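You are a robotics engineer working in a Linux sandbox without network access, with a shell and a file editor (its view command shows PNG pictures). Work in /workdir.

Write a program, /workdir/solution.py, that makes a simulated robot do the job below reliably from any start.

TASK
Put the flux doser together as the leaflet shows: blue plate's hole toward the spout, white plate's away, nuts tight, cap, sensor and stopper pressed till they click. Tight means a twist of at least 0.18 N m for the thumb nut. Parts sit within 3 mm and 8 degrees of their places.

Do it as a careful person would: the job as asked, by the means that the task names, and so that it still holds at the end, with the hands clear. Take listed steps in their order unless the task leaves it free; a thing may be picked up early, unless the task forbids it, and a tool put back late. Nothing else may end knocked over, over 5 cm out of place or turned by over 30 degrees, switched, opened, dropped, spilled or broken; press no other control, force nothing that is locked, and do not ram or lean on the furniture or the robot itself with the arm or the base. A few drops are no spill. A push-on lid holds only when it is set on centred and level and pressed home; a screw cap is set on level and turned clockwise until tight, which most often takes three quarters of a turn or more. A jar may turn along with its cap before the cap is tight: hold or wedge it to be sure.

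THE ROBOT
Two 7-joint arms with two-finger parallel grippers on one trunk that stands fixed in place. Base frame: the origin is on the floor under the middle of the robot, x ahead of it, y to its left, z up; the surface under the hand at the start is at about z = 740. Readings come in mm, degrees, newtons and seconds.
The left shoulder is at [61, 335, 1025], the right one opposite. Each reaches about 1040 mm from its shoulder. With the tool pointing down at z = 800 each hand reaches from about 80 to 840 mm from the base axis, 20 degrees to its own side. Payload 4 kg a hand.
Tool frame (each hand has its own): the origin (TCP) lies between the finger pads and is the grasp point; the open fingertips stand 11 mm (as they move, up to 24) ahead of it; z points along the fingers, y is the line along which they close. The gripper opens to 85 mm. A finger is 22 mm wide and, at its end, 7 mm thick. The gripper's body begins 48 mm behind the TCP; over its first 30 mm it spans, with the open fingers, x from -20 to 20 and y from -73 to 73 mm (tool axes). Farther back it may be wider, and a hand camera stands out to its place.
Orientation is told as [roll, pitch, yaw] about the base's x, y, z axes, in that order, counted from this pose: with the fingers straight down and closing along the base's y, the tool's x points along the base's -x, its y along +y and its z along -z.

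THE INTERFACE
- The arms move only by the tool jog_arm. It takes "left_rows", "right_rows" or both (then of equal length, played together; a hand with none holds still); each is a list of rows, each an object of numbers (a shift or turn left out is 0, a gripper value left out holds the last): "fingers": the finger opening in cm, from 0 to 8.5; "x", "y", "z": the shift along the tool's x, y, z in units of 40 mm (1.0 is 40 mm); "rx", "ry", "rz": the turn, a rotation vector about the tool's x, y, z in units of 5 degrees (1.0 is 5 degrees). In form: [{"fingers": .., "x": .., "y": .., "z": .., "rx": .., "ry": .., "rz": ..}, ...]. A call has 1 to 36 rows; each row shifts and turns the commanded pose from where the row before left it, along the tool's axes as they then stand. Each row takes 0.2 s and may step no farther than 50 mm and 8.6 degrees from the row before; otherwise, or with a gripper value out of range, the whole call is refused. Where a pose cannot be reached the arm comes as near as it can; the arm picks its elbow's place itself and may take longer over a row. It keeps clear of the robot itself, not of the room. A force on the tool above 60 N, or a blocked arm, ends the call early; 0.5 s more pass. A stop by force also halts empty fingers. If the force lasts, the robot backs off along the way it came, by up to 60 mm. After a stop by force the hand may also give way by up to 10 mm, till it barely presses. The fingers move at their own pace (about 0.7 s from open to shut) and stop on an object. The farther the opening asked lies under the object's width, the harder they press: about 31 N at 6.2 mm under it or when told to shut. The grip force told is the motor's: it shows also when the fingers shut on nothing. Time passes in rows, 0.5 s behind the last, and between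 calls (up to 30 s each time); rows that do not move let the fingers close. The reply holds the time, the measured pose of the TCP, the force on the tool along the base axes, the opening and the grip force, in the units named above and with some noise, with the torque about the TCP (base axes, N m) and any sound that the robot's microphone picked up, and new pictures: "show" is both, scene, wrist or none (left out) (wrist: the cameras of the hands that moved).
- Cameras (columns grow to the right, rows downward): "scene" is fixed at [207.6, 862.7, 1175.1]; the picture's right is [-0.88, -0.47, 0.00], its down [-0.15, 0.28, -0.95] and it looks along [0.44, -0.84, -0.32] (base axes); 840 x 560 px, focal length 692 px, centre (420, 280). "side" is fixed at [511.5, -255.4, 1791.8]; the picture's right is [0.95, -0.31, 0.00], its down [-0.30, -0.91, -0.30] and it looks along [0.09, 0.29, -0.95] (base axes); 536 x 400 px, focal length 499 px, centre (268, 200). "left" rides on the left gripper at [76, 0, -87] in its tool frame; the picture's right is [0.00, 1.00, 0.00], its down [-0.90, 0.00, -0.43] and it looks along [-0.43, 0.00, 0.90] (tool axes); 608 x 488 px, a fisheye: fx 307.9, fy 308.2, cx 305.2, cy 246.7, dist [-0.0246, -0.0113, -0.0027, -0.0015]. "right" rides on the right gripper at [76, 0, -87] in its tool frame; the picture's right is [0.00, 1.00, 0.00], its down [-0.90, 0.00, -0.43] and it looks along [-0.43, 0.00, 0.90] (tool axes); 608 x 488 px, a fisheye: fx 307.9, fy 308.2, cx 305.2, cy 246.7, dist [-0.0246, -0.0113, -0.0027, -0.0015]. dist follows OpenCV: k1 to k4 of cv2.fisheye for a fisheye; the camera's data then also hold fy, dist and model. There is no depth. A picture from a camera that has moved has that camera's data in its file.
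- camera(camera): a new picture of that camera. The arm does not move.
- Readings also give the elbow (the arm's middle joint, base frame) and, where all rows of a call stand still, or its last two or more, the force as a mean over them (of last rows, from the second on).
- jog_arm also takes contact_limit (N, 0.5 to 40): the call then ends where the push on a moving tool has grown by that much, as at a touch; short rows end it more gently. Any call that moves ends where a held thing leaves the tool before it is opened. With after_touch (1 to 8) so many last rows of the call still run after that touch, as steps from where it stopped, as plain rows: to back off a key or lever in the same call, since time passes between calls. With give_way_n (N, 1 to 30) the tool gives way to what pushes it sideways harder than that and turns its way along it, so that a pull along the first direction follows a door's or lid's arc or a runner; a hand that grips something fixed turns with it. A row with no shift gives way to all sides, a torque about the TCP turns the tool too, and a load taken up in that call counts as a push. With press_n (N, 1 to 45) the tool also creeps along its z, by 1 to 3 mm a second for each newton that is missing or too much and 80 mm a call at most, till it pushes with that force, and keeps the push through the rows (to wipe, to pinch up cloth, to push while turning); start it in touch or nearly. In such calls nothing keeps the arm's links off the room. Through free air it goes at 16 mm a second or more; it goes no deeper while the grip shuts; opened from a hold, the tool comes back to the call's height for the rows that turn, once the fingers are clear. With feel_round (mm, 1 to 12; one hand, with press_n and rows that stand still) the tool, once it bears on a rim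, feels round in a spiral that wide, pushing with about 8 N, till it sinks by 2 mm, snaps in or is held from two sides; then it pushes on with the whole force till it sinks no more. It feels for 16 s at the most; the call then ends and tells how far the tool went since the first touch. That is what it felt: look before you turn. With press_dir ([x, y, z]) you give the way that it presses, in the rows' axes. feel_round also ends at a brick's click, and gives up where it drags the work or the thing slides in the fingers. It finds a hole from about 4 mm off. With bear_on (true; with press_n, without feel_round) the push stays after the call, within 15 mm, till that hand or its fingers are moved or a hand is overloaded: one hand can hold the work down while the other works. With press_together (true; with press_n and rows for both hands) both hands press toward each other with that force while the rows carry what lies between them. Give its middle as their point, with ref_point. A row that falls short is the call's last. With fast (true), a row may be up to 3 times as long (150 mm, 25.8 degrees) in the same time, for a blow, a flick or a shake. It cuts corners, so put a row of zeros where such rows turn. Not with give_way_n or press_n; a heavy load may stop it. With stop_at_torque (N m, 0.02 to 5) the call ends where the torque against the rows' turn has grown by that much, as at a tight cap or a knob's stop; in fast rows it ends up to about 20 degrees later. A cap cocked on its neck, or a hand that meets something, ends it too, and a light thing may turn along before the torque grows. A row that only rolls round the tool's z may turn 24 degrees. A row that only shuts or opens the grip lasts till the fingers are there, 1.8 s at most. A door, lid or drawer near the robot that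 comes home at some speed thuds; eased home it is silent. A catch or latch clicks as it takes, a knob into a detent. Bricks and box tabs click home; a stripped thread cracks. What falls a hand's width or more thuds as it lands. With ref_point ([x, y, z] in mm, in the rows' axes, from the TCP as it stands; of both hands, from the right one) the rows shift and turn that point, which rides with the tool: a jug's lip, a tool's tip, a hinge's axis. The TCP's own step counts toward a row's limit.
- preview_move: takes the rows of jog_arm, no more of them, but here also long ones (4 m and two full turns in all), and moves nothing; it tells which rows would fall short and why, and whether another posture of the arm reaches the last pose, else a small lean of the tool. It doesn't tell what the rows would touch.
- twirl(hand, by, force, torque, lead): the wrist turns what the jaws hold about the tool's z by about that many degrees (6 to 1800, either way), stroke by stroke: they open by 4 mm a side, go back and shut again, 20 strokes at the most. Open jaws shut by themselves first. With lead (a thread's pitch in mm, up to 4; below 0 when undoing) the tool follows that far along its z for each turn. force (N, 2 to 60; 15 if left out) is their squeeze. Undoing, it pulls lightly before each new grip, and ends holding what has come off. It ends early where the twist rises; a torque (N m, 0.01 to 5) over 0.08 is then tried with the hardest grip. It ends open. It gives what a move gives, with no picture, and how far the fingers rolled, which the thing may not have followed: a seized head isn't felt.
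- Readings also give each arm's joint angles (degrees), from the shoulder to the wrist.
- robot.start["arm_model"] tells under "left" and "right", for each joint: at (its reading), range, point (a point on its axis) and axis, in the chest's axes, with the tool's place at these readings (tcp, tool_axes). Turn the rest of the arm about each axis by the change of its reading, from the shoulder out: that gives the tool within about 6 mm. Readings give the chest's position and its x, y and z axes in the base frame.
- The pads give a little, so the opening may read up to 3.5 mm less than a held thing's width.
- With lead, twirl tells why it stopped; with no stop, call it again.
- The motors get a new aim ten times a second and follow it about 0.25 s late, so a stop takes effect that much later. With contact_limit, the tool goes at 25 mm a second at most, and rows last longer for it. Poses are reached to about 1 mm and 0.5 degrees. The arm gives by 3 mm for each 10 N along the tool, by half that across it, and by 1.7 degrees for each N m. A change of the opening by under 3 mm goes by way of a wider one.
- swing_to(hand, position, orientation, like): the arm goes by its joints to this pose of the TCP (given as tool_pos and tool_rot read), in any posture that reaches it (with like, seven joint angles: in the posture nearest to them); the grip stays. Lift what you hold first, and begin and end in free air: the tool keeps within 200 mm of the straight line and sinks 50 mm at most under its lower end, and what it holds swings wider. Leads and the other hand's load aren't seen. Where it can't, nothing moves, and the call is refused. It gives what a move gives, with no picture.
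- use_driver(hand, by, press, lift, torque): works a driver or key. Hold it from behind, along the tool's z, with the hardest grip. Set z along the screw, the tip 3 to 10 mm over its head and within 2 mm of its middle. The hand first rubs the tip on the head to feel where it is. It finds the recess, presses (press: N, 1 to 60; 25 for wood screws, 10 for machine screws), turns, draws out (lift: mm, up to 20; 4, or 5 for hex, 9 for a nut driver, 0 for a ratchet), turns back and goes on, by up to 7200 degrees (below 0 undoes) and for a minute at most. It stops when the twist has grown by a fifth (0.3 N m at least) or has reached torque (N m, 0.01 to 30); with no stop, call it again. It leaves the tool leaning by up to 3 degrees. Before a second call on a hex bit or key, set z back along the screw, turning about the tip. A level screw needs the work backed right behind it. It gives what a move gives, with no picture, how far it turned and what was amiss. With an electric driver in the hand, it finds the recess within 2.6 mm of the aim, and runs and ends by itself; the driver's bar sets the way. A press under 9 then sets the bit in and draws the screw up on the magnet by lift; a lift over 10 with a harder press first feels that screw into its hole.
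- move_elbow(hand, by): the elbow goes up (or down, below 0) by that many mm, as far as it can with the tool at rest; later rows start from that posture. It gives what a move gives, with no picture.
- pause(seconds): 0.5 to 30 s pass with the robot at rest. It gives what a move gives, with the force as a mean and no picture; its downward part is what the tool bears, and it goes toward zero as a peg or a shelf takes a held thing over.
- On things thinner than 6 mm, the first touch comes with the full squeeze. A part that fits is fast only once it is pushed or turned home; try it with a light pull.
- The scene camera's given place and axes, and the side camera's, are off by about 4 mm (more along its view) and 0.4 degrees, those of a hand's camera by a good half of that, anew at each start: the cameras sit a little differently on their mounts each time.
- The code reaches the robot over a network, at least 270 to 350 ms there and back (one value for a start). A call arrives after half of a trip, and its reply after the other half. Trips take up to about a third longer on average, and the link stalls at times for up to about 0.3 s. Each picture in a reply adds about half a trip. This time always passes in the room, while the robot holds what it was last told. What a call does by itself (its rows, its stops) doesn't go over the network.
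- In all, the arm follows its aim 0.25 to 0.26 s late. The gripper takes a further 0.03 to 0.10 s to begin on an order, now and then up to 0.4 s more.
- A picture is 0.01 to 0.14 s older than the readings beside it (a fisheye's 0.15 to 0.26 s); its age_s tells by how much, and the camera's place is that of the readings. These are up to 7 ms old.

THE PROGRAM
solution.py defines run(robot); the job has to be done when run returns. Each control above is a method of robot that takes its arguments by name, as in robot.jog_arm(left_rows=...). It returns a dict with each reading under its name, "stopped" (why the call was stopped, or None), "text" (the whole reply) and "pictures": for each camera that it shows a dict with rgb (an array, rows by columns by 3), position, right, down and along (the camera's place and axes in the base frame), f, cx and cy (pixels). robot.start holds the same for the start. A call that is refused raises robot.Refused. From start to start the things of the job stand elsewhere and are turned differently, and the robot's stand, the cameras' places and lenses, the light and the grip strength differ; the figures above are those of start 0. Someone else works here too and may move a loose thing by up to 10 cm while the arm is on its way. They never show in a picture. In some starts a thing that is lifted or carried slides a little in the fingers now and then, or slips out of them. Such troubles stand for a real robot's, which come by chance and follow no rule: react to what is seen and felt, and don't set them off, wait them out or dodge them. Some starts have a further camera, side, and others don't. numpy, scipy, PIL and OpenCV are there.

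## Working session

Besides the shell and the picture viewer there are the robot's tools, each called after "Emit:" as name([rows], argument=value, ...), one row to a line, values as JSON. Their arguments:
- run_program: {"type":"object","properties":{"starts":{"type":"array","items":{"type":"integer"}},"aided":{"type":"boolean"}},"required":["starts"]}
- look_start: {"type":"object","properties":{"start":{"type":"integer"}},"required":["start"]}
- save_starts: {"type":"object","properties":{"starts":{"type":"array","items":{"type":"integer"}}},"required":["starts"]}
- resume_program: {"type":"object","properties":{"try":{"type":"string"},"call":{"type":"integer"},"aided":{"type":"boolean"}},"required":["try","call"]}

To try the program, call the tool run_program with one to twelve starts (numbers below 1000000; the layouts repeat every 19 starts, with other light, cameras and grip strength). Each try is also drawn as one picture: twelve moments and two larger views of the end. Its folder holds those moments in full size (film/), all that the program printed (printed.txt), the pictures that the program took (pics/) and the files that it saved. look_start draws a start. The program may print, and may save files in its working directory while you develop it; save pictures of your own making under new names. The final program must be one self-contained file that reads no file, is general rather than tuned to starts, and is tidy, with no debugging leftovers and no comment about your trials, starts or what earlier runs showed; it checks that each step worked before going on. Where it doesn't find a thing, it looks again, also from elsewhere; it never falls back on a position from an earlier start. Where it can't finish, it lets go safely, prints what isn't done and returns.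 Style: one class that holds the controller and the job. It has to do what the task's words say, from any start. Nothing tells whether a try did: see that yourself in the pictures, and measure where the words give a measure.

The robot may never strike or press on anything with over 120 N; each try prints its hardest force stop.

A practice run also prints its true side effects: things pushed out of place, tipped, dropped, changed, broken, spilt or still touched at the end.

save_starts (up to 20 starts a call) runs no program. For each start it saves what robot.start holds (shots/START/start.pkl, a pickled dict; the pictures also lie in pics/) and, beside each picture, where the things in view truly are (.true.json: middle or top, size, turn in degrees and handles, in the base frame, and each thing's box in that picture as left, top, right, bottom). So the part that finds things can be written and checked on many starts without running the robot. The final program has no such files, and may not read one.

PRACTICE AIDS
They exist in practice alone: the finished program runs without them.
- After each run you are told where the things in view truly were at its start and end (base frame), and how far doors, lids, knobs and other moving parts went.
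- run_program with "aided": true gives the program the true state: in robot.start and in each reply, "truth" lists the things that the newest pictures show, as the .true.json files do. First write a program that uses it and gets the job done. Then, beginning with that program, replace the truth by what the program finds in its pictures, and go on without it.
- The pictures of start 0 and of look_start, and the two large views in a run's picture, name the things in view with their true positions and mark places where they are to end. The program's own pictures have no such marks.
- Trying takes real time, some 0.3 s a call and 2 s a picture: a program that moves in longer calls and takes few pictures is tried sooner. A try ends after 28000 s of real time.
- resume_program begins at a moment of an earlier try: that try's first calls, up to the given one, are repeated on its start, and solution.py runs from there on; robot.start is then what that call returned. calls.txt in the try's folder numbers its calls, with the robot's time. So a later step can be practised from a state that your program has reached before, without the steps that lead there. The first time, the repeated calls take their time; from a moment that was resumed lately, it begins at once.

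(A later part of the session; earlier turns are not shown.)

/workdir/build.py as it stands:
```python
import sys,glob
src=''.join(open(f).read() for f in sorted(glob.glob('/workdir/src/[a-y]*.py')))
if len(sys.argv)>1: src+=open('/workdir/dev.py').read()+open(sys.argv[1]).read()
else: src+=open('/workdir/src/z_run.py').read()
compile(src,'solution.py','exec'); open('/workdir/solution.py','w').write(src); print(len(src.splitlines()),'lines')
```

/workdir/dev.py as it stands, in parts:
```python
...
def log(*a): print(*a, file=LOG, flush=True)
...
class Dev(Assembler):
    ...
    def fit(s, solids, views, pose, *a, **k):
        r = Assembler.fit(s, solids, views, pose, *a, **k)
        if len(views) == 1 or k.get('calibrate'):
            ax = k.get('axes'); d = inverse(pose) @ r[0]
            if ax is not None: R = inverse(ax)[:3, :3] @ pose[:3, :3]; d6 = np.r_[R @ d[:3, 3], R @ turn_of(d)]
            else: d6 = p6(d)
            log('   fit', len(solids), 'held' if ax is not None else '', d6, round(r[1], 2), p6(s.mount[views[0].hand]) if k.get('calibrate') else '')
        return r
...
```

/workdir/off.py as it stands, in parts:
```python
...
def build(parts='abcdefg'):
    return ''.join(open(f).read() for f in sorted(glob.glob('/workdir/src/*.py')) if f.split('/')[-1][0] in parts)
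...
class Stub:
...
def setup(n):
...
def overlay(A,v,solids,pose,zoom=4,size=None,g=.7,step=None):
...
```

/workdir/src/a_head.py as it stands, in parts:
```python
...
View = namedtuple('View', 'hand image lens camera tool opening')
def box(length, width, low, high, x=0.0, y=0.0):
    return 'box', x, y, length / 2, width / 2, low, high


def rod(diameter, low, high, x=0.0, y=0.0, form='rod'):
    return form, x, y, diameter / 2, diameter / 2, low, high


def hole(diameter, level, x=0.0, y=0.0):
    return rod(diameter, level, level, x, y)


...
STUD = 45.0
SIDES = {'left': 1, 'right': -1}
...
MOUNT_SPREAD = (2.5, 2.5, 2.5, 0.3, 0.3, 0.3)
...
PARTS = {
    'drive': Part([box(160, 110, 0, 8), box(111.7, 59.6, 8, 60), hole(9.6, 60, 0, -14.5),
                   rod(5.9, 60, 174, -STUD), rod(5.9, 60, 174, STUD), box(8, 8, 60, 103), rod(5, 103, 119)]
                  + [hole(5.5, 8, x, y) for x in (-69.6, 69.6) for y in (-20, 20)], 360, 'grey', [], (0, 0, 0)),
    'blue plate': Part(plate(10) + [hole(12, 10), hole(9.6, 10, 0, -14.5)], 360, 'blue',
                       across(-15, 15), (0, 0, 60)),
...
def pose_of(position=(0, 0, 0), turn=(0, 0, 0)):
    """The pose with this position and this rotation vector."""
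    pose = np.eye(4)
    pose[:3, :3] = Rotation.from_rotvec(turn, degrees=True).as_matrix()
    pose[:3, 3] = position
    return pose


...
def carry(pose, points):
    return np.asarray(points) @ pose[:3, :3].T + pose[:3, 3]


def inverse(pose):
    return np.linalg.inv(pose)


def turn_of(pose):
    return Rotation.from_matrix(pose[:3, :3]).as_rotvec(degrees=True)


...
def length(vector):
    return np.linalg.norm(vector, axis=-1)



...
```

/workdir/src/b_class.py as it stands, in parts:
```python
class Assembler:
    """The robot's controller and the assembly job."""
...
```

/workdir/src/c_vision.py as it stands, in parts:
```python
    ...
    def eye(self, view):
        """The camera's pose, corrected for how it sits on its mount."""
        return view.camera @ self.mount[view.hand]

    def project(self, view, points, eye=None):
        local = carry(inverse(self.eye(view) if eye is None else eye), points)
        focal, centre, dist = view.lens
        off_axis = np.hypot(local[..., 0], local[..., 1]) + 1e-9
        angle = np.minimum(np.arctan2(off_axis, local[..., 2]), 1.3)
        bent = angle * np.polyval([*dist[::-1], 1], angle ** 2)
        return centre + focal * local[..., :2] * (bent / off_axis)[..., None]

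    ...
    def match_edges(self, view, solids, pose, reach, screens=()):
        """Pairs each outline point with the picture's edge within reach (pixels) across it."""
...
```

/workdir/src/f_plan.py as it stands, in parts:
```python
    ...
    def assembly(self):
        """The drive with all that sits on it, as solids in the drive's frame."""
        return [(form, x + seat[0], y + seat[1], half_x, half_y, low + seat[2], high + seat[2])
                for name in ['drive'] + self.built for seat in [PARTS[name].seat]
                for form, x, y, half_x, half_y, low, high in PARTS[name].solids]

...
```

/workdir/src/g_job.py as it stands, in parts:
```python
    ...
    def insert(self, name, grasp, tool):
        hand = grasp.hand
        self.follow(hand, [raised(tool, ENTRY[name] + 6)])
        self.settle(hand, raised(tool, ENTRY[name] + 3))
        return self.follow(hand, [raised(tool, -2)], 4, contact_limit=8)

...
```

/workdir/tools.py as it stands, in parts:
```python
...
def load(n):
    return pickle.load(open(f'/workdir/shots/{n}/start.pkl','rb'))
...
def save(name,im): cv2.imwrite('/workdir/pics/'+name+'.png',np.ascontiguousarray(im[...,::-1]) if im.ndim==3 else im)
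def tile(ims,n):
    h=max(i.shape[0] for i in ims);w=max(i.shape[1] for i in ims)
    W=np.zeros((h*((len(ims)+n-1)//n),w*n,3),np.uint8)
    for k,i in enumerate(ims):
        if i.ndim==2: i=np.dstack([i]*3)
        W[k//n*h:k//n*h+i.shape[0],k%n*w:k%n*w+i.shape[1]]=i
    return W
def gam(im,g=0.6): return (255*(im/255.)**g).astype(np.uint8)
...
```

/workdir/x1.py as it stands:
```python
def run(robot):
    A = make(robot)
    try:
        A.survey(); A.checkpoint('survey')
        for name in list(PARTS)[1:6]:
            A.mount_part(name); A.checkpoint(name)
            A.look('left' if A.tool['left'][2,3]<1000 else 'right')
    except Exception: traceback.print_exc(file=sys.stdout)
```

```bash
cd /workdir; cat runs/009_start2/log.txt | cut -c1-260
```

```text
#1 2.3 swing l [ 379.9  399.9 1080.     0.    -0.1   44.9] F [-0.7, -0.3, 0.3] T [-0.02, -0.04, 0.06] w 85.2 0.1 q3,7 -16.8 146.6 
#2 5.4 swing r [ 379.6 -400.9 1080.2    0.    -0.1  -45.2] F [-0.6, -0.4, 0.6] T [-0.01, 0.01, 0.01] w 85.3 0.2 q3,7 -18.5 146.3 
#3 7.7 jog_a l left_rows=7 [430.2 340.5 985.   -0.3   0.2  35.4] F [0.6, 0.0, 0.6] T [-0.04, -0.01, 0.0] w 85.2 0.0 q3,7 -21.9 140.9 
#4 camera left
#5 11.3 jog_a l left_rows=10 [620.6 368.  984.2   0.   -0.1  34.9] F [0.5, 0.2, 0.4] T [-0.02, 0.01, -0.01] w 85.2 0.1 q3,7 -17.3 141.8 
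#6 camera left
#7 14.6 jog_a l left_rows=9 [ 770.4  380.5 1030.5    0.1  -19.8   35. ] F [-1.0, -0.3, 0.2] T [-0.02, -0.01, -0.01] w 85.2 0.1 q3,7 -11.8 139.3 
#8 camera left
#9 18.6 jog_a l left_rows=12 [ 757.7  132.5 1029.    -0.1  -20.2   34.9] F [-0.3, -0.2, 0.4] T [0.01, -0.03, 0.0] w 85.2 0.1 q3,7 -8.6 123.0 
#10 camera left
#11 21.7 jog_a l left_rows=8 [620.2 111.3 985.3   0.2   0.   34.8] F [0.0, -0.5, -0.1] T [0.02, 0.01, 0.02] w 85.2 0.1 q3,7 -17.6 117.1 
#12 camera left
#13 25.2 jog_a l left_rows=10 [430.6  99.7 984.6   0.2  -0.2  35.3] F [0.8, 0.1, -0.2] T [-0.01, 0.0, -0.04] w 85.2 0.1 q3,7 -20.5 104.9 
#14 camera left
#15 29.6 jog_a l left_rows=13 [ 380.3  400.6 1079.5    0.     0.3   44.9] F [0.0, 0.6, -0.8] T [-0.02, -0.01, -0.02] w 85.2 0.0 q3,7 -4.9 147.6 
#16 31.9 jog_a r ight_rows=7 [ 429.4 -339.5  984.7    0.1    0.   -35.1] F [0.5, -0.6, 0.0] T [0.0, -0.03, 0.01] w 85.3 0.0 q3,7 -20.3 141.1 
#17 camera right
#18 35.4 jog_a r ight_rows=10 [ 619.7 -368.9  984.9    0.     0.2  -34.6] F [-0.5, -0.8, -0.4] T [0.01, 0.0, 0.02] w 85.3 0.0 q3,7 -17.8 142.0 
#19 camera right
#20 38.8 jog_a r ight_rows=9 [ 769.3 -381.2 1029.6    0.1  -20.1  -35.2] F [0.6, 0.4, 0.1] T [0.03, 0.01, 0.01] w 85.3 0.0 q3,7 -12.1 138.8 
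#21 camera right
#22 43.0 jog_a r ight_rows=12 [ 760.4 -134.6 1030.1    0.1  -20.1  -35.2] F [-0.3, -0.1, 0.0] T [0.01, 0.0, -0.01] w 85.3 0.1 q3,7 -8.8 123.6 
#23 camera right
#24 46.2 jog_a r ight_rows=9 [ 620.1 -109.6  985.6   -0.2   -0.1  -34.9] F [-0.2, 0.6, -0.2] T [0.01, -0.01, -0.03] w 85.3 0.1 q3,7 -17.9 116.8 
#25 camera right
#26 49.9 jog_a r ight_rows=10 [ 429.5 -100.7  985.8    0.2    0.2  -35. ] F [-0.3, 0.1, -0.7] T [0.02, -0.01, -0.02] w 85.3 0.1 q3,7 -21.1 105.6 
#27 camera right
   fit 4  [-1.43 -0.77  0.    0.    0.    0.25] 0.27 
#28 72.5 jog_a r ight_rows=12 [570.4 100.1 952.8  -0.1   0.    0.5] F [-0.8, 0.1, -0.7] T [-0.01, 0.0, -0.03] w 85.3 0.1 q3,7 -24.5 133.9 
#29 camera right
#30 77.2 jog_a r ight_rows=16 [573.5  69.7 956.5   0.    0.  -84.6] F [-0.2, 0.8, 1.0] T [0.01, 0.02, 0.04] w 85.3 0.0 q3,7 -11.7 53.8 
#31 camera right
#32 82.0 jog_a r ight_rows=16 [ 510.8   93.3  954.9   -0.1    0.  -174.5] F [0.7, -0.3, -0.1] T [0.01, 0.01, 0.02] w 85.3 0.0 q3,7 5.1 -35.5 
#33 camera right
#34 86.9 jog_a r ight_rows=17 [570.8 100.2 954.9   0.1   0.   95.4] F [0.1, -0.3, -0.3] T [0.02, 0.01, 0.0] w 85.3 0.1 q3,7 21.1 -118.9 
#35 camera right
   fit 11  [-2.93  0.01 -0.    0.    0.   -0.13] 0.66 [-0.84 -0.09  0.66  0.06 -0.17  0.28]
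#36 96.2 jog_a r ight_rows=34 [ 380.  -400.9 1082.7   -0.2   -0.1  -45.2] F [-0.6, -0.3, 0.5] T [0.04, -0.02, -0.01] w 85.3 0.1 q3,7 1.4 147.4 
#37 100.2 jog_a l left_rows=15 [570.7 102.  956.2   0.    0.   15.6] F [-0.3, -0.5, -0.3] T [0.03, 0.01, -0.01] w 85.2 0.1 q3,7 -16.7 132.9 
#38 camera left
#39 105.0 jog_a l left_rows=16 [565.2 132.6 954.9  -0.1   0.3 100.3] F [-1.2, 0.1, -0.4] T [-0.03, -0.02, -0.02] w 85.2 0.0 q3,7 2.0 59.6 
#40 camera left
#41 110.0 jog_a l left_rows=17 [ 510.9   91.6  954.5    0.     0.  -169.7] F [0.0, -0.9, -0.2] T [-0.02, -0.03, -0.03] w 85.2 0.0 q3,7 23.9 -26.9 
#42 camera left
#43 114.8 jog_a l left_rows=17 [570.7 103.5 954.6   0.    0.3 -79.2] F [0.5, 0.2, 0.0] T [0.01, 0.03, -0.01] w 85.2 0.0 q3,7 45.3 -104.2 
#44 camera left
   fit 11  [ 0.4  -0.22  0.    0.    0.    0.26] 0.68 [1.03 2.18 0.48 0.36 0.3  0.01]
CHECKPOINT survey 44
== plan blue plate (np.float64(14.4), 'left', array([ 15.,   0.,  22.,   0.,   0., 180.]))
#45 122.2 jog_a l left_rows=21 [441.9  51.6 826.8   0.    0.1 170.6] F [0.6, -1.0, 0.6] T [-0.03, 0.0, 0.01] w 72.4 0.0 q3,7 17.0 -13.9 
#46 camera left
   fit 5  [-1.62  2.6   0.    0.    0.    0.09] 0.87 
   fit 5  [-0.01 -0.01  0.    0.    0.    0.02] 0.81 
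#47 124.3 jog_a l left_rows=3 [439.8  56.4 806.8   0.    0.2 171.2] F [-0.2, 0.1, 0.7] T [0.01, -0.02, 0.01] w 72.4 0.0 q3,7 16.3 -13.3 
#48 127.1 jog_a l left_rows=9 act_limit=6 [439.3  56.1 765.6   0.   -0.2 171.1] F [0.4, 0.1, 0.4] T [-0.01, 0.0, -0.03] w 72.4 0.2 q3,7 14.3 -11.9 
#49 128.3 jog_a l left_rows=1 act_limit=6 [440.7  54.8 762.9   0.1  -0.1 171.1] F [0.0, 0.4, 0.0] T [-0.02, 0.02, 0.02] w 72.4 0.1 q3,7 14.2 -11.9 
#50 129.5 jog_a l left_rows=1 act_limit=6 [439.3  55.9 762.    0.1  -0.1 170.6] F [-1.4, 0.6, 0.0] T [0.01, -0.01, -0.02] w 72.4 0.0 q3,7 14.0 -11.5 
#51 130.7 jog_a l left_rows=1 act_limit=6 [439.8  55.3 762.2  -0.1   0.4 171. ] F [-0.3, -0.1, -0.3] T [0.0, -0.01, -0.01] w 72.4 0.1 q3,7 14.4 -12.1 
#52 131.9 jog_a l left_rows=1 act_limit=6 [440.1  55.6 761.9   0.1  -0.1 171.1] F [0.1, 0.4, 0.1] T [0.0, 0.03, -0.02] w 72.4 0.0 q3,7 14.1 -11.8 
#53 134.2 jog_a l left_rows=2 [440.   55.6 761.9   0.   -0.1 171.1] F [0.4, 0.7, -0.9] T [0.0, -0.02, 0.01] w 54.0 41.7 q3,7 14.1 -11.8 
#54 136.1 jog_a l left_rows=5 [440.1  55.5 802.2   0.1  -0.1 171. ] F [0.1, -0.9, -0.2] T [0.02, -0.02, 0.02] w 54.0 41.9 q3,7 15.6 -13.3 
#55 140.4 jog_a l left_rows=17 [570.3  86.9 952.2   0.   -0.2  91.4] F [-0.8, -0.7, -1.3] T [-0.04, 0.01, -0.03] w 54.0 41.6 q3,7 1.8 64.0 
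#56 camera left
   fit 5 held [-0.32 -0.5  -1.31  0.01  0.16 -0.09] 0.89 
   fit 11  [-0.85  0.06 -0.    0.    0.   -0.03] 0.87 
#57 142.7 jog_a l left_rows=3 [569.8  86.4 944.8   0.   -0.2  90.9] F [0.4, 0.3, 0.0] T [-0.06, -0.02, -0.05] w 54.0 41.8 q3,7 1.6 64.3 
#58 144.2 jog_a l left_rows=3 [569.9  86.6 940.    0.   -0.2  90.9] F [-0.1, -0.5, -0.7] T [-0.01, -0.01, -0.01] w 54.0 41.5 q3,7 1.6 64.3 
#59 145.7 jog_a l left_rows=3 [570.6  87.4 941.5   0.   -0.6  91.4] F [0.3, -0.5, -0.5] T [0.03, 0.02, -0.01] w 54.0 42.2 q3,7 1.8 63.7 
#60 147.2 jog_a l left_rows=3 [570.   86.9 940.9  -0.1  -0.1  91.4] F [0.0, 0.6, -1.5] T [-0.03, -0.01, -0.01] w 54.0 41.6 q3,7 1.6 63.9 
#61 148.7 jog_a l left_rows=3 [569.8  87.1 940.    0.   -0.1  90.9] F [-0.9, -0.4, -1.2] T [0.0, -0.01, 0.03] w 54.0 41.4 q3,7 1.5 64.4 
#62 150.2 jog_a l left_rows=3 [570.5  85.7 940.7   0.   -0.5  90.9] F [-0.8, 0.0, -0.4] T [-0.01, 0.0, -0.01] w 54.0 41.6 q3,7 1.6 64.0 
#63 152.6 jog_a l left_rows=31 act_limit=8 [570.3  86.9 926.   -0.3  -0.1  91.1] F [0.1, 0.4, 0.6] T [0.01, 0.02, 0.03] w 54.0 41.6 q3,7 1.3 63.9 stopped in row 7 (left hand): the force on the tool changed by as much as was asked; the commanded pose now lies o
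#64 154.1 jog_a l left_rows=2 [570.4  86.4 926.    0.2  -0.3  91.2] F [-0.1, 0.8, 0.8] T [0.0, -0.02, -0.02] w 64.6 0.1 q3,7 1.3 63.9 
#65 155.8 jog_a l left_rows=4 [570.4  86.5 954.9   0.2  -0.3  91.2] F [-0.3, 0.6, -0.5] T [0.02, 0.0, 0.04] w 64.6 0.1 q3,7 1.2 63.8 
CHECKPOINT blue plate 65
#66 camera left
== plan wheel (np.float64(4.7), 'left', array([ 0. ,  0. , 24.3,  0. ,  0. , 45. ]))
#67 161.9 jog_a l left_rows=20 [ 652.   346.5  829.8   -0.1    0.  -153.2] F [0.1, -0.1, 0.2] T [0.02, -0.01, -0.02] w 58.2 0.0 q3,7 26.6 -9.9 
#68 camera left
   fit 6  [ 2.21 -1.72  0.    0.    0.    0.02] 0.83 
#69 164.1 jog_a l left_rows=3 [ 650.   348.2  808.7   -0.2   -0.1 -153.2] F [-1.0, -0.9, 0.2] T [0.02, 0.03, 0.04] w 58.2 0.0 q3,7 25.9 -9.2 
#70 166.8 jog_a l left_rows=9 act_limit=6 [ 651.5  348.7  768.2    0.4    0.2 -153.2] F [-0.8, 0.3, 0.3] T [-0.04, 0.0, -0.03] w 58.2 0.0 q3,7 24.3 -7.9 
#71 168.0 jog_a l left_rows=1 act_limit=6 [ 650.7  348.5  764.4   -0.2   -0.1 -153.7] F [0.1, -0.5, -0.6] T [0.01, -0.01, 0.0] w 58.2 0.0 q3,7 24.4 -7.9 
#72 169.2 jog_a l left_rows=1 act_limit=6 [ 650.8  348.3  764.8   -0.2    0.  -153.2] F [0.4, 0.0, 0.3] T [0.02, -0.02, -0.02] w 58.2 0.1 q3,7 25.3 -7.8 
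#73 170.2 jog_a l left_rows=1 act_limit=6 [ 650.6  348.8  763.4    0.4    0.3 -153.2] F [-0.7, 0.4, -0.3] T [-0.04, 0.0, -0.01] w 58.2 0.0 q3,7 24.9 -7.2 
#74 171.4 jog_a l left_rows=1 act_limit=6 [ 650.7  348.5  764.7   -0.2    0.  -153.2] F [0.3, 0.6, -0.5] T [-0.05, 0.01, 0.01] w 58.2 0.1 q3,7 25.3 -7.9 
#75 172.4 jog_a l left_rows=1 act_limit=6 [ 650.6  348.5  764.8   -0.2   -0.1 -153.2] F [0.1, 0.5, 0.1] T [0.0, 0.06, 0.01] w 58.2 0.0 q3,7 25.3 -7.9 
#76 174.1 jog_a l left_rows=2 [ 650.4  348.9  764.7    0.2   -0.2 -153.2] F [0.2, -1.0, -0.6] T [-0.02, -0.01, 0.04] w 40.0 41.6 q3,7 25.0 -7.5 
#77 176.1 jog_a l left_rows=5 [ 651.1  348.5  803.8   -0.3    0.  -153.2] F [-0.5, 0.0, 1.0] T [0.03, -0.02, 0.03] w 40.0 42.3 q3,7 26.1 -9.0 
#78 180.2 jog_a l left_rows=16 [570.2 101.6 936.7   0.    0.9 136.1] F [-14.5, 6.1, 54.7] T [0.18, 0.5, 0.02] w 40.0 41.5 q3,7 12.0 26.1 
#79 camera left
   fit 6 held [-0.93  0.18 -1.25  0.01 -0.68 -0.19] 0.73 
   fit 16  [-0.36 -1.25 -0.    0.    0.   -0.07] 0.46 
#80 182.1 jog_a l left_rows=4 [570.5 102.1 936.9  -0.1   0.9 135.9] F [-1.4, 1.0, 3.9] T [0.09, 0.03, -0.01] w 40.0 41.7 q3,7 11.6 25.9 stops so far: 1, the hardest at 77 N | stopped in row 2 (left hand): the force on the tool passed its limit at 77 N (the rea
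#81 183.6 jog_a l left_rows=4 [572.  102.  936.7  -0.4   1.2 135.9] F [-2.0, 1.7, 3.3] T [-0.02, 0.02, -0.03] w 40.0 42.1 q3,7 11.1 25.6 stops so far: 2, the hardest at 77 N | stopped in row 3 (left hand): the force on the tool passed its limit at 73 N (the re
#82 185.0 jog_a l left_rows=27 act_limit=8 [572.2 101.8 936.7  -0.4   1.3 135.9] F [-0.7, 0.9, 1.9] T [0.05, 0.05, -0.02] w 40.0 42.0 q3,7 11.0 25.6 stops so far: 2, the hardest at 77 N | stopped in row 3 (left hand): the force on the tool changed by as much a
#83 186.5 jog_a l left_rows=2 [572.4 101.8 936.5  -0.4   1.3 135.9] F [0.4, 0.7, 0.0] T [0.0, 0.01, 0.0] w 49.9 0.0 q3,7 10.9 25.5 stops so far: 2, the hardest at 77 N
#84 188.0 jog_a l left_rows=3 [573.  102.  955.6  -0.4   1.3 135.9] F [0.3, 0.1, 0.1] T [-0.03, 0.03, 0.01] w 49.9 0.1 q3,7 11.0 25.3 stops so far: 2, the hardest at 77 N
CHECKPOINT wheel 84
#85 camera left
== plan housing (np.float64(13.1), 'left', array([-15.,   0.,  22.,   0.,   0.,   0.]))
#86 193.5 jog_a l left_rows=15 [ 625.6  -57.4  825.9    0.    -0.3 -159.2] F [-0.6, -0.2, -0.5] T [0.0, 0.01, -0.01] w 72.7 0.0 q3,7 20.9 -47.7 stops so far: 2, the hardest at 77 N
#87 camera left
   fit 4  [0.66 1.54 0.   0.   0.   0.22] 0.75 
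#88 195.8 jog_a l left_rows=3 [ 626.8  -59.3  807.8    0.     0.2 -159.2] F [0.8, -0.5, -0.3] T [0.0, 0.02, 0.02] w 72.7 0.1 q3,7 20.9 -47.8 stops so far: 2, the hardest at 77 N
#89 198.5 jog_a l left_rows=9 act_limit=6 [ 626.9  -59.5  765.9   -0.2   -0.3 -158.7] F [0.8, 0.0, 0.1] T [-0.04, 0.05, 0.01] w 72.7 0.0 q3,7 22.0 -47.2 stops so far: 2, the hardest at 77 N
#90 199.6 jog_a l left_rows=1 act_limit=6 [ 626.2  -59.8  762.8    0.     0.3 -159.4] F [-0.2, 0.2, 0.1] T [-0.01, -0.04, 0.01] w 72.7 0.1 q3,7 22.0 -46.4 stops so far: 2, the hardest at 77 N
#91 200.7 jog_a l left_rows=1 act_limit=6 [ 627.7  -58.8  761.9   -0.1   -0.1 -158.9] F [-0.3, -0.1, 0.0] T [0.0, -0.03, 0.0] w 72.7 0.2 q3,7 22.0 -46.9 stops so far: 2, the hardest at 77 N
#92 201.8 jog_a l left_rows=1 act_limit=6 [ 626.4  -59.3  761.6   -0.1   -0.1 -158.9] F [0.0, -0.3, -0.4] T [0.0, 0.03, 0.02] w 72.7 0.1 q3,7 21.9 -46.9 stops so far: 2, the hardest at 77 N
#93 202.9 jog_a l left_rows=1 act_limit=6 [ 625.5  -59.7  762.5    0.3    0.  -159.2] F [-0.3, -0.1, 1.6] T [0.05, -0.02, 0.02] w 72.7 0.1 q3,7 21.8 -46.4 stops so far: 2, the hardest at 77 N
#94 204.1 jog_a l left_rows=1 act_limit=6 [ 627.5  -59.2  762.1    0.2    0.1 -159.2] F [0.0, -0.3, 0.8] T [0.0, -0.01, 0.02] w 72.7 0.1 q3,7 21.9 -46.5 stops so far: 2, the hardest at 77 N
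#95 205.9 jog_a l left_rows=2 [ 627.4  -59.1  761.9    0.2    0.  -159.2] F [-0.8, 0.4, 2.6] T [0.1, -0.08, -0.06] w 53.7 41.9 q3,7 21.9 -46.5 stops so far: 2, the hardest at 77 N
#96 208.0 jog_a l left_rows=5 [ 626.7  -59.1  801.4   -0.3    0.2 -159.2] F [-0.1, -1.3, -2.4] T [0.02, -0.04, 0.03] w 53.7 41.2 q3,7 22.2 -47.4 stops so far: 2, the hardest at 77 N
#97 213.2 jog_a l left_rows=21 [569.3  85.9 954.7   0.4   0.1  91.6] F [0.3, 0.2, -1.8] T [-0.03, 0.0, -0.01] w 53.7 41.8 q3,7 1.4 63.8 stops so far: 2, the hardest at 77 N
#98 camera left
   fit 4 held [-0.54 -0.14  0.03 -0.06  0.29  0.16] 0.76 
   fit 22  [-0.84 -0.08  0.    0.    0.    0.01] 0.65 
#99 215.5 jog_a l left_rows=3 [570.6  86.2 944.4   0.   -0.4  91.1] F [-0.1, -0.3, -2.0] T [-0.04, -0.01, 0.02] w 53.7 41.9 q3,7 1.5 63.9 heard: thud | stops so far: 2, the hardest at 77 N
#100 217.0 jog_a l left_rows=3 [570.8  85.5 941.3   0.   -0.4  91.1] F [0.8, 0.0, -1.3] T [-0.04, 0.04, -0.01] w 53.7 41.7 q3,7 1.5 63.8 stops so far: 2, the hardest at 77 N
#101 218.5 jog_a l left_rows=3 [570.1  86.1 941.4   0.5   0.2  91.1] F [-0.2, 0.3, -0.6] T [-0.02, 0.0, -0.01] w 53.7 41.9 q3,7 1.1 64.3 stops so far: 2, the hardest at 77 N
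#102 220.0 jog_a l left_rows=3 [570.2  85.8 942.4   0.1  -0.3  91.1] F [-0.9, -0.3, -1.1] T [0.02, 0.0, 0.0] w 53.7 42.1 q3,7 1.4 63.9 stops so far: 2, the hardest at 77 N
#103 221.5 jog_a l left_rows=3 [570.3  85.9 941.8   0.1  -0.3  91.1] F [-0.1, 0.2, -0.8] T [0.0, 0.0, 0.01] w 53.7 41.3 q3,7 1.4 63.9 stops so far: 2, the hardest at 77 N
#104 223.8 jog_a l left_rows=28 act_limit=8 [570.2  86.3 926.1   0.    0.   91.2] F [0.7, 1.0, 1.1] T [-0.06, 0.0, 0.03] w 53.7 41.0 q3,7 2.8 64.8 stops so far: 2, the hardest at 77 N | stopped in row 7 (left hand): the force on the tool changed by as much as 
#105 225.2 jog_a l left_rows=2 [570.1  85.8 926.2   0.   -0.4  90.8] F [-0.7, -0.5, 0.2] T [-0.03, -0.04, -0.01] w 64.1 0.0 q3,7 2.9 64.8 stops so far: 2, the hardest at 77 N
#106 227.0 jog_a l left_rows=4 [569.9  86.  955.5   0.   -0.4  90.8] F [-0.5, 0.0, 0.6] T [-0.01, 0.0, 0.01] w 64.1 0.1 q3,7 2.7 64.7 stops so far: 2, the hardest at 77 N
CHECKPOINT housing 106
#107 camera left
== plan white plate (np.float64(5.6), 'left', array([ 0.,  0., 22.,  0.,  0.,  0.]))
#108 232.4 jog_a l left_rows=18 [ 385.   161.7  826.6   -0.1   -0.1 -165.1] F [0.2, 0.0, 0.5] T [0.0, 0.0, -0.01] w 72.5 0.0 q3,7 24.1 -22.5 stops so far: 2, the hardest at 77 N
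#109 camera left
   fit 7  [ 1.02 -3.1   0.    0.    0.   -0.08] 0.55 
   fit 7  [-0.17  0.13  0.    0.    0.    0.18] 0.54 
#110 234.7 jog_a l left_rows=3 [ 381.4  163.4  807.1   -0.1   -0.1 -165.6] F [-0.8, -0.7, 0.2] T [-0.01, 0.03, 0.01] w 72.5 0.1 q3,7 22.1 -20.3 stops so far: 2, the hardest at 77 N
#111 237.4 jog_a l left_rows=9 act_limit=6 [ 382.5  162.8  765.8   -0.1   -0.1 -165.6] F [-0.3, -0.1, 0.8] T [0.01, -0.02, -0.03] w 72.5 0.1 q3,7 17.3 -17.0 stops so far: 2, the hardest at 77 N
#112 238.5 jog_a l left_rows=1 act_limit=6 [ 381.2  163.8  762.5   -0.1    0.4 -165.1] F [0.5, -0.6, 0.5] T [-0.03, 0.02, 0.02] w 72.5 0.1 q3,7 17.0 -17.1 stops so far: 2, the hardest at 77 N
#113 239.6 jog_a l left_rows=1 act_limit=6 [ 382.3  165.2  761.4    0.4   -0.1 -165.6] F [-0.5, 0.2, -0.8] T [-0.02, -0.01, -0.04] w 72.5 0.1 q3,7 15.9 -15.7 stops so far: 2, the hardest at 77 N
#114 240.8 jog_a l left_rows=1 act_limit=6 [ 381.4  163.4  761.8    0.    -0.1 -165.1] F [-0.3, 1.4, -0.3] T [0.0, 0.01, -0.02] w 72.5 0.0 q3,7 16.8 -17.0 stops so far: 2, the hardest at 77 N
#115 241.9 jog_a l left_rows=1 act_limit=6 [ 382.3  164.7  761.8   -0.1   -0.1 -165.6] F [0.1, -1.0, 0.4] T [0.01, -0.01, -0.03] w 72.5 0.1 q3,7 16.6 -16.4 stops so far: 2, the hardest at 77 N
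#116 243.1 jog_a l left_rows=1 act_limit=6 [ 382.3  163.2  762.5    0.     0.3 -165.3] F [0.9, -0.2, -1.1] T [-0.02, 0.05, 0.03] w 72.5 0.0 q3,7 16.9 -17.0 stops so far: 2, the hardest at 77 N
#117 244.8 jog_a l left_rows=2 [ 381.8  163.4  762.2   -0.1    0.2 -165.3] F [-0.7, 0.4, 0.9] T [-0.05, -0.13, 0.01] w 54.1 41.9 q3,7 16.9 -17.0 stops so far: 2, the hardest at 77 N
#118 246.6 jog_a l left_rows=5 [ 381.8  163.7  802.8    0.     0.2 -165.3] F [-0.2, -0.2, -1.2] T [-0.01, -0.03, -0.01] w 54.1 41.6 q3,7 21.5 -20.5 stops so far: 2, the hardest at 77 N
#119 250.8 jog_a l left_rows=16 [570.6 102.7 953.1  -0.4   0.2 -89.2] F [0.1, -0.8, -0.1] T [-0.02, -0.04, 0.02] w 54.1 41.4 q3,7 44.9 -94.2 stops so far: 2, the hardest at 77 N
#120 camera left
   fit 7 held [-0.17  0.22 -0.35 -0.04  1.27  0.09] 0.57 
   fit 26  [ 0.18  0.43 -0.    0.    0.    0.21] 0.56 
#121 253.1 jog_a l left_rows=3 [570.  102.6 945.4  -0.2  -1.1 -88.6] F [0.2, 0.6, -1.8] T [-0.01, -0.04, 0.04] w 54.1 41.8 q3,7 44.5 -93.8 stops so far: 2, the hardest at 77 N
#122 254.7 jog_a l left_rows=3 [570.1 103.9 941.2  -0.2  -1.  -88.6] F [0.7, -0.4, -2.3] T [-0.02, -0.03, -0.01] w 54.1 42.1 q3,7 44.4 -93.5 stops so far: 2, the hardest at 77 N
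#123 256.2 jog_a l left_rows=3 [570.2 102.8 942.   -0.2  -1.  -88.6] F [0.1, 0.1, -1.4] T [0.04, 0.03, 0.02] w 54.1 41.2 q3,7 44.4 -93.7 stops so far: 2, the hardest at 77 N
#124 257.9 jog_a l left_rows=26 act_limit=8 [569.9 102.4 938.8   0.1  -0.8 -88.4] F [-0.2, -0.3, -1.6] T [-0.01, 0.02, 0.02] w 54.1 42.3 q3,7 44.3 -94.0 stops so far: 2, the hardest at 77 N | stopped in row 4 (left hand): the force on the tool changed by as mu
#125 259.4 jog_a l left_rows=2 [569.6 102.7 939.4   0.2  -1.3 -88.7] F [-0.7, -0.6, 0.0] T [-0.03, 0.02, 0.01] w 64.7 0.1 q3,7 44.1 -93.3 stops so far: 2, the hardest at 77 N
#126 260.9 jog_a l left_rows=3 [569.3 103.  954.9   0.2  -1.2 -88.7] F [-0.2, 0.3, 0.1] T [0.0, 0.02, 0.01] w 64.7 0.0 q3,7 44.4 -94.0 stops so far: 2, the hardest at 77 N
CHECKPOINT white plate 126
#127 camera left
== plan stirrer (np.float64(4.6), 'left', array([ 0. ,  0. , 31.2,  0. ,  0. , 45. ]))
#128 266.8 jog_a l left_rows=21 [520.1 279.1 835.5   0.   -0.2 157. ] F [-0.7, 0.7, -0.5] T [-0.02, 0.02, -0.01] w 43.5 0.0 q3,7 15.7 28.2 stops so far: 2, the hardest at 77 N
#129 camera left
   fit 4  [ 3.32 -0.08  0.    0.    0.    0.07] 0.77 
#130 268.9 jog_a l left_rows=3 [518.5 282.8 816.2   0.   -0.1 157. ] F [-0.1, 0.6, 0.3] T [-0.01, -0.01, -0.02] w 43.5 0.0 q3,7 15.0 29.2 stops so far: 2, the hardest at 77 N
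#131 272.5 jog_a l left_rows=9 act_limit=6 [519.5 281.6 775.3   0.2   0.5 157. ] F [-0.5, 0.0, -0.8] T [-0.01, 0.03, -0.02] w 43.5 0.0 q3,7 12.8 30.7 stops so far: 2, the hardest at 77 N
#132 274.4 jog_a l left_rows=1 act_limit=6 [518.6 284.  770.8   0.   -0.2 157. ] F [0.3, -0.5, 0.2] T [0.0, -0.02, 0.02] w 43.5 0.1 q3,7 14.4 31.8 stops so far: 2, the hardest at 77 N
#133 275.5 jog_a l left_rows=1 act_limit=6 [518.9 282.7 771.9   0.   -0.2 157. ] F [-0.2, -0.5, 0.1] T [-0.03, -0.01, -0.04] w 43.5 0.2 q3,7 14.4 31.6 stops so far: 2, the hardest at 77 N
#134 276.6 jog_a l left_rows=1 act_limit=6 [518.5 282.7 771.1  -0.3   0.2 156.5] F [-0.4, 0.2, -0.6] T [-0.02, 0.01, -0.05] w 43.5 0.0 q3,7 14.2 32.0 stops so far: 2, the hardest at 77 N
#135 277.8 jog_a l left_rows=1 act_limit=6 [518.9 282.7 771.4   0.   -0.2 157. ] F [-0.4, 1.0, -0.3] T [0.02, 0.0, 0.02] w 43.5 0.1 q3,7 14.4 31.7 stops so far: 2, the hardest at 77 N
#136 279.4 jog_a l left_rows=2 [518.8 282.7 771.3   0.   -0.2 157. ] F [-0.1, -0.5, 0.7] T [0.0, -0.04, -0.02] w 25.1 41.8 q3,7 14.4 31.7 stops so far: 2, the hardest at 77 N
#137 281.4 jog_a l left_rows=5 [518.3 283.  811.5   0.   -0.2 157. ] F [0.6, 0.0, 0.8] T [-0.01, 0.0, 0.02] w 25.1 41.8 q3,7 15.8 30.1 stops so far: 2, the hardest at 77 N
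#138 284.9 jog_a l left_rows=13 [570.1 103.1 907.6   0.1   0.2 136.2] F [-0.3, -0.4, -0.6] T [-0.03, 0.0, 0.0] w 25.1 41.8 q3,7 11.1 25.8 stops so far: 2, the hardest at 77 N
#139 camera left
   fit 4 held [-1.11  0.31  0.11 -0.04 -0.44 -0.26] 0.66 
   fit 33  [-0.66 -1.04 -0.    0.    0.    0.11] 0.61 
#140 287.3 jog_a l left_rows=3 [571.3 101.9 897.    0.1   0.2 136.2] F [0.8, 0.1, -0.6] T [-0.04, 0.0, 0.01] w 25.1 41.5 q3,7 11.0 25.8 stops so far: 2, the hardest at 77 N
#141 288.8 jog_a l left_rows=3 [571.5 102.  894.8   0.1   0.2 135.7] F [1.2, -0.6, -0.7] T [0.0, -0.04, 0.03] w 25.1 42.2 q3,7 10.8 26.3 stops so far: 2, the hardest at 77 N
#142 290.4 jog_a l left_rows=3 [570.5 101.9 894.5  -0.4   0.5 135.7] F [0.4, -0.4, 0.3] T [-0.02, -0.02, 0.0] w 25.1 41.8 q3,7 10.9 26.1 stops so far: 2, the hardest at 77 N
#143 291.8 jog_a l left_rows=3 [571.6 101.2 893.7   0.1   0.2 136.2] F [-1.1, 0.1, -1.3] T [0.0, 0.01, 0.0] w 25.1 42.0 q3,7 10.9 25.8 stops so far: 2, the hardest at 77 N
#144 293.4 jog_a l left_rows=3 [571.2 102.3 895.1   0.1   0.2 135.7] F [0.2, -0.1, -1.1] T [-0.04, -0.01, -0.01] w 25.1 41.7 q3,7 10.8 26.3 stops so far: 2, the hardest at 77 N
#145 294.9 jog_a l left_rows=3 [571.2 102.1 893.5   0.1   0.2 135.7] F [0.1, -0.2, -0.4] T [-0.01, 0.0, 0.03] w 25.1 41.8 q3,7 10.8 26.3 stops so far: 2, the hardest at 77 N
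#146 298.0 jog_a l left_rows=9 act_limit=8 [570.1 102.4 865.8  -0.2   0.  136. ] F [-3.0, 1.2, 1.3] T [0.03, 0.08, 0.01] w 25.1 41.9 q3,7 10.5 25.9 stops so far: 2, the hardest at 77 N | stopped in row 9 (left hand): the force on the tool changed by as much as
#147 299.6 jog_a l left_rows=2 [571.1 101.9 865.8  -0.4   0.1 136.1] F [0.5, 0.7, 0.4] T [0.0, 0.03, -0.01] w 36.4 0.1 q3,7 10.6 25.7 stops so far: 2, the hardest at 77 N
#148 302.0 jog_a l left_rows=7 [570.4 102.5 954.7  -0.4   0.1 136.1] F [0.0, 0.6, -0.8] T [0.01, 0.0, 0.02] w 36.4 0.0 q3,7 10.7 24.6 stops so far: 2, the hardest at 77 N
CHECKPOINT stirrer 148
#149 camera left
```

```bash
cd /workdir && export OMP_NUM_THREADS=1 OPENBLAS_NUM_THREADS=1
cat > bundle.py <<'E'
from off import *
def owner(solids,L):
    best=np.full(len(L),1e9);idx=np.zeros(len(L),int)
    for i,(f,x,y,hx,hy,lo,hi) in enumerate(solids):
        u=np.abs(L[:,:2]-(x,y))
        d=np.abs(np.max(u-(hx,hy),1)) if f=='box' else np.abs(length(u)-hx)
        d=d+np.maximum(0,np.maximum(lo-L[:,2],L[:,2]-hi))
        k=d<best-1e-6;best[k]=d[k];idx[k]=i
    return idx
def morph(s0,s1,L,idx):
    a=np.array([s[1:] for s in s0],float)[idx];b=np.array([s[1:] for s in s1],float)[idx]
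    out=L.copy();out[:,:2]=b[:,:2]+(L[:,:2]-a[:,:2])*b[:,2:4]/a[:,2:4]
    t=np.where(a[:,5]>a[:,4],(L[:,2]-a[:,4])/np.maximum(a[:,5]-a[:,4],1e-9),0)
    out[:,2]=b[:,4]+t*(b[:,5]-b[:,4]);return out
def bundle(make,theta,cases,spread,calib,reaches=(3,2,1.5,1.5),prior=3.):
    # cases: [A, views, pose]
    theta=np.array(theta,float);th0=theta.copy();n=len(theta)
    for reach in reaches:
        H=np.eye(n)/prior**2;g=(theta-th0)/prior**2;sh=[]
        for c in cases:
            A,vs,pose=c; s0=make(*theta)
            pose,share=A.fit(s0,vs,pose,spread,(reach,),calibrate=calib);c[2]=pose;sh.append(share)
            M=[(v,A.match_edges(v,s0,pose,reach)) for v in vs];M=[(v,m,owner(s0,m[0])) for v,m in M if m is not None]
            if not M: continue
            m0=np.r_[A.mount[vs[0].hand][:3,3],turn_of(A.mount[vs[0].hand])]
            def res(x):
                s1=make(*(theta+x[:n]));P=pose@pose_of(x[n:n+3],x[n+3:n+6]);mm=m0+x[n+6:]
                return np.concatenate([(A.project(v,carry(P,morph(s0,s1,m[0],i)),v.camera@pose_of(mm[:3],mm[3:]))*m[1]).sum(1)-m[2] for v,m,i in M])
            sc=np.r_[np.full(n,1e9),spread,MOUNT_SPREAD if calib else np.zeros(6)];free=np.flatnonzero(sc)
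            r=res(np.zeros(n+12));J=np.column_stack([(res(.01*np.eye(n+12)[i])-r)/.01 for i in free])
            w=np.concatenate([m[3] for v,m,i in M])/(1+(r/(reach/3))**2)**2
            h=J.T@(J*w[:,None])+np.diag(sc[free]**-2.);b=J.T@(w*r)+(np.r_[np.zeros(n+6),m0]/np.maximum(sc,1e-9)**2)[free]
            K=h[:n,n:]@np.linalg.inv(h[n:,n:]);H+=h[:n,:n]-K@h[n:,:n];g+=b[:n]-K@b[n:]
        theta-=np.linalg.solve(H,g);print(theta,np.mean(sh).round(3),flush=True)
    return theta
if __name__=='__main__':
    def make(L,W,T,l,w,top,dy,dd,sd,st,sx,sy,hd,sq,sqt):
        return [box(L,W,0,T),box(l,w,T,top),hole(dd,top,0,dy),rod(sd,top,st,-STUD),rod(sd,top,st,STUD),box(sq,sq,top,sqt),rod(5,sqt,119)]+[hole(hd,T,x,y) for x in(-sx,sx) for y in(-sy,sy)]
    cases=[]
    for n in (19,20,21,22,23,24,26,27,29,30,34,35,36,37):
        A,V,P=setup(n);A.__dict__.update(pickle.load(open(f'/tmp/state{n}.pkl','rb')))
        for h in SIDES: cases.append([A,[v for t,v in V if v.hand==h and (t=='drive' or length(v.camera[:2,3]-A.drive[:2,3])<260)],A.drive])
    bundle(make,[160,110,8,111.7,59.6,62,-14.5,9.6,5.9,175,69.6,20,5.5,8,103],cases,(3,3,0,0,0,3),True,(4,3,2,1.5,1.5))
    M=np.array([np.r_[A.mount[v[0].hand][:3,3],turn_of(A.mount[v[0].hand])] for A,v,p in cases]);print(M.mean(0),M.std(0))
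    D=np.array([np.r_[cases[i][2][:2,3]-cases[i+1][2][:2,3],turn_of(inverse(cases[i][2])@cases[i+1][2])[2]] for i in range(0,len(cases),2)]);print(D.mean(0),D.std(0))
E
time python3 bundle.py
cat >> off.py <<'E'
def vload(run,n):
    d=glob.glob(f'/workdir/runs/{run:03d}_*')[0] if isinstance(run,int) else run
    v,mount,grey,drive,built,held,loose=pickle.load(open(f'{d}/v{n:03d}.pkl','rb'))
    A=Assembler(Stub(0));A.mount,A.grey,A.drive,A.built,A.held,A.loose=mount,grey,drive,built,held,loose
    return A,View(*v)
E
python3 - <<'E'
import sys; sys.path.insert(0,'/workdir')
from off import *
ims=[vload(9,n)[1].image for n in (56,66,120,139)]
save('a',gam(tile(ims,2),.75))
E
```

```text
[158.88 108.8   10.03 111.34  59.36  61.39 -14.51   9.53   5.8  174.81  68.8   20.08   5.56   7.91 104.49] 0.609
[158.54 108.5   10.29 111.21  59.31  60.92 -14.5    9.53   5.76 174.5   68.5   20.1    5.7    7.89 105.31] 0.696
[158.42 108.4   10.27 111.16  59.3   60.67 -14.5    9.54   5.75 174.33  68.41  20.1    5.74   7.91 105.7 ] 0.712
[158.36 108.36  10.22 111.14  59.31  60.5  -14.5    9.54   5.75 174.21  68.37  20.1    5.76   7.92 105.86] 0.706
[158.31 108.32  10.18 111.12  59.31  60.36 -14.5    9.55   5.74 174.11  68.34  20.1    5.78   7.93 105.96] 0.704
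[-0.17  0.17  0.34  0.02  0.09  0.04] [0.89 0.77 1.68 0.15 0.14 0.16]
[-0.18 -0.05  0.03] [0.27 0.29 0.14]
real	1m7.481s
user	1m4.952s
sys	0m2.137s
```

View /workdir/pics/a.png

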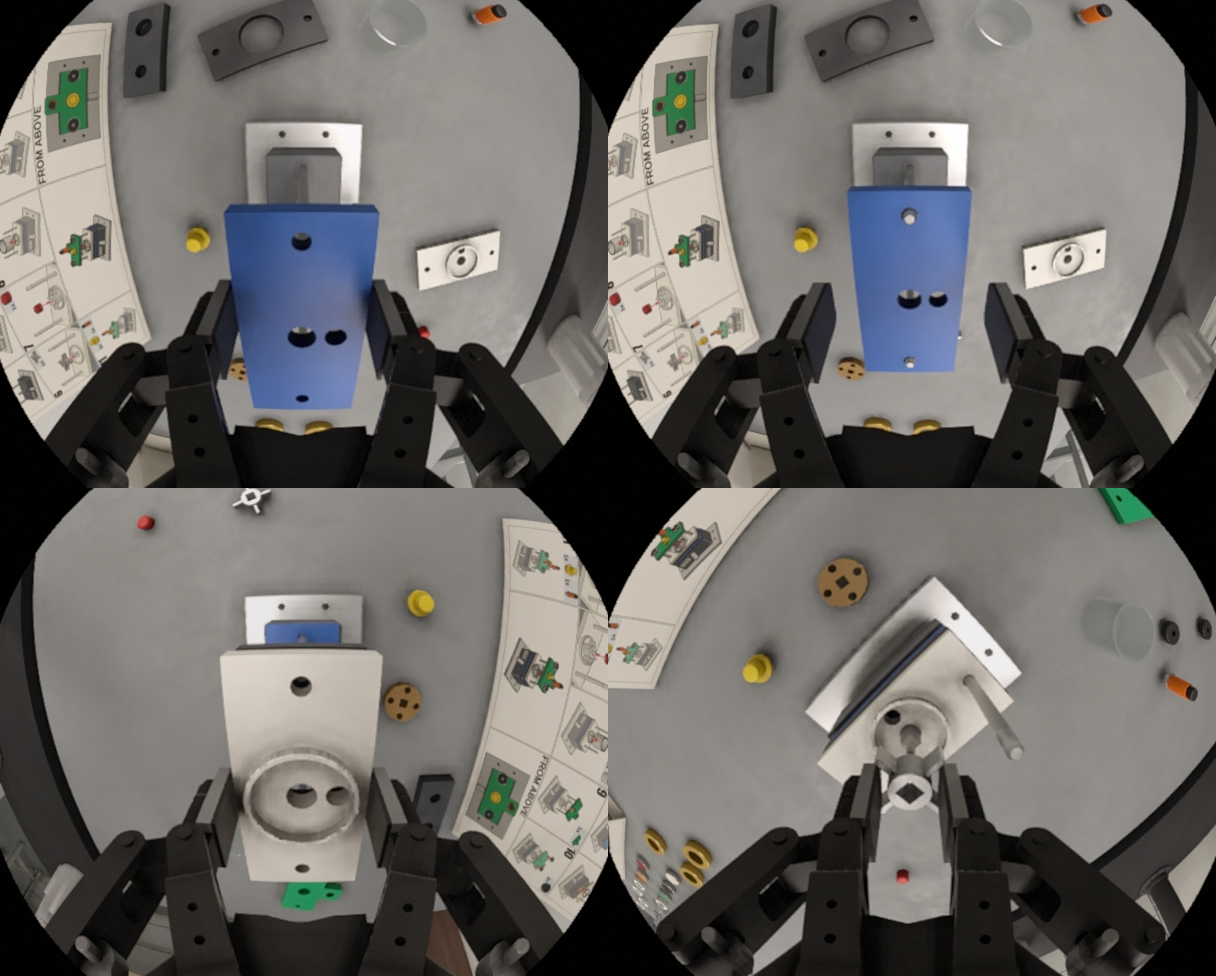

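```bash
cd /workdir && export OMP_NUM_THREADS=1 OPENBLAS_NUM_THREADS=1 && python3 - <<'E'
from off import *
A,v=vload(9,139);A.built=['blue plate','housing','white plate']
ims=[overlay(A,v,A.assembly(),A.drive,3,760,step=4)]
A,v=vload(9,38)
A2,_=vload(9,46)
ims.append(overlay(A2,v,PARTS['drive'].solids,A2.drive,3.5,760,step=4))
save('a',tile(ims,2))
E
```

```text
(no output)
```

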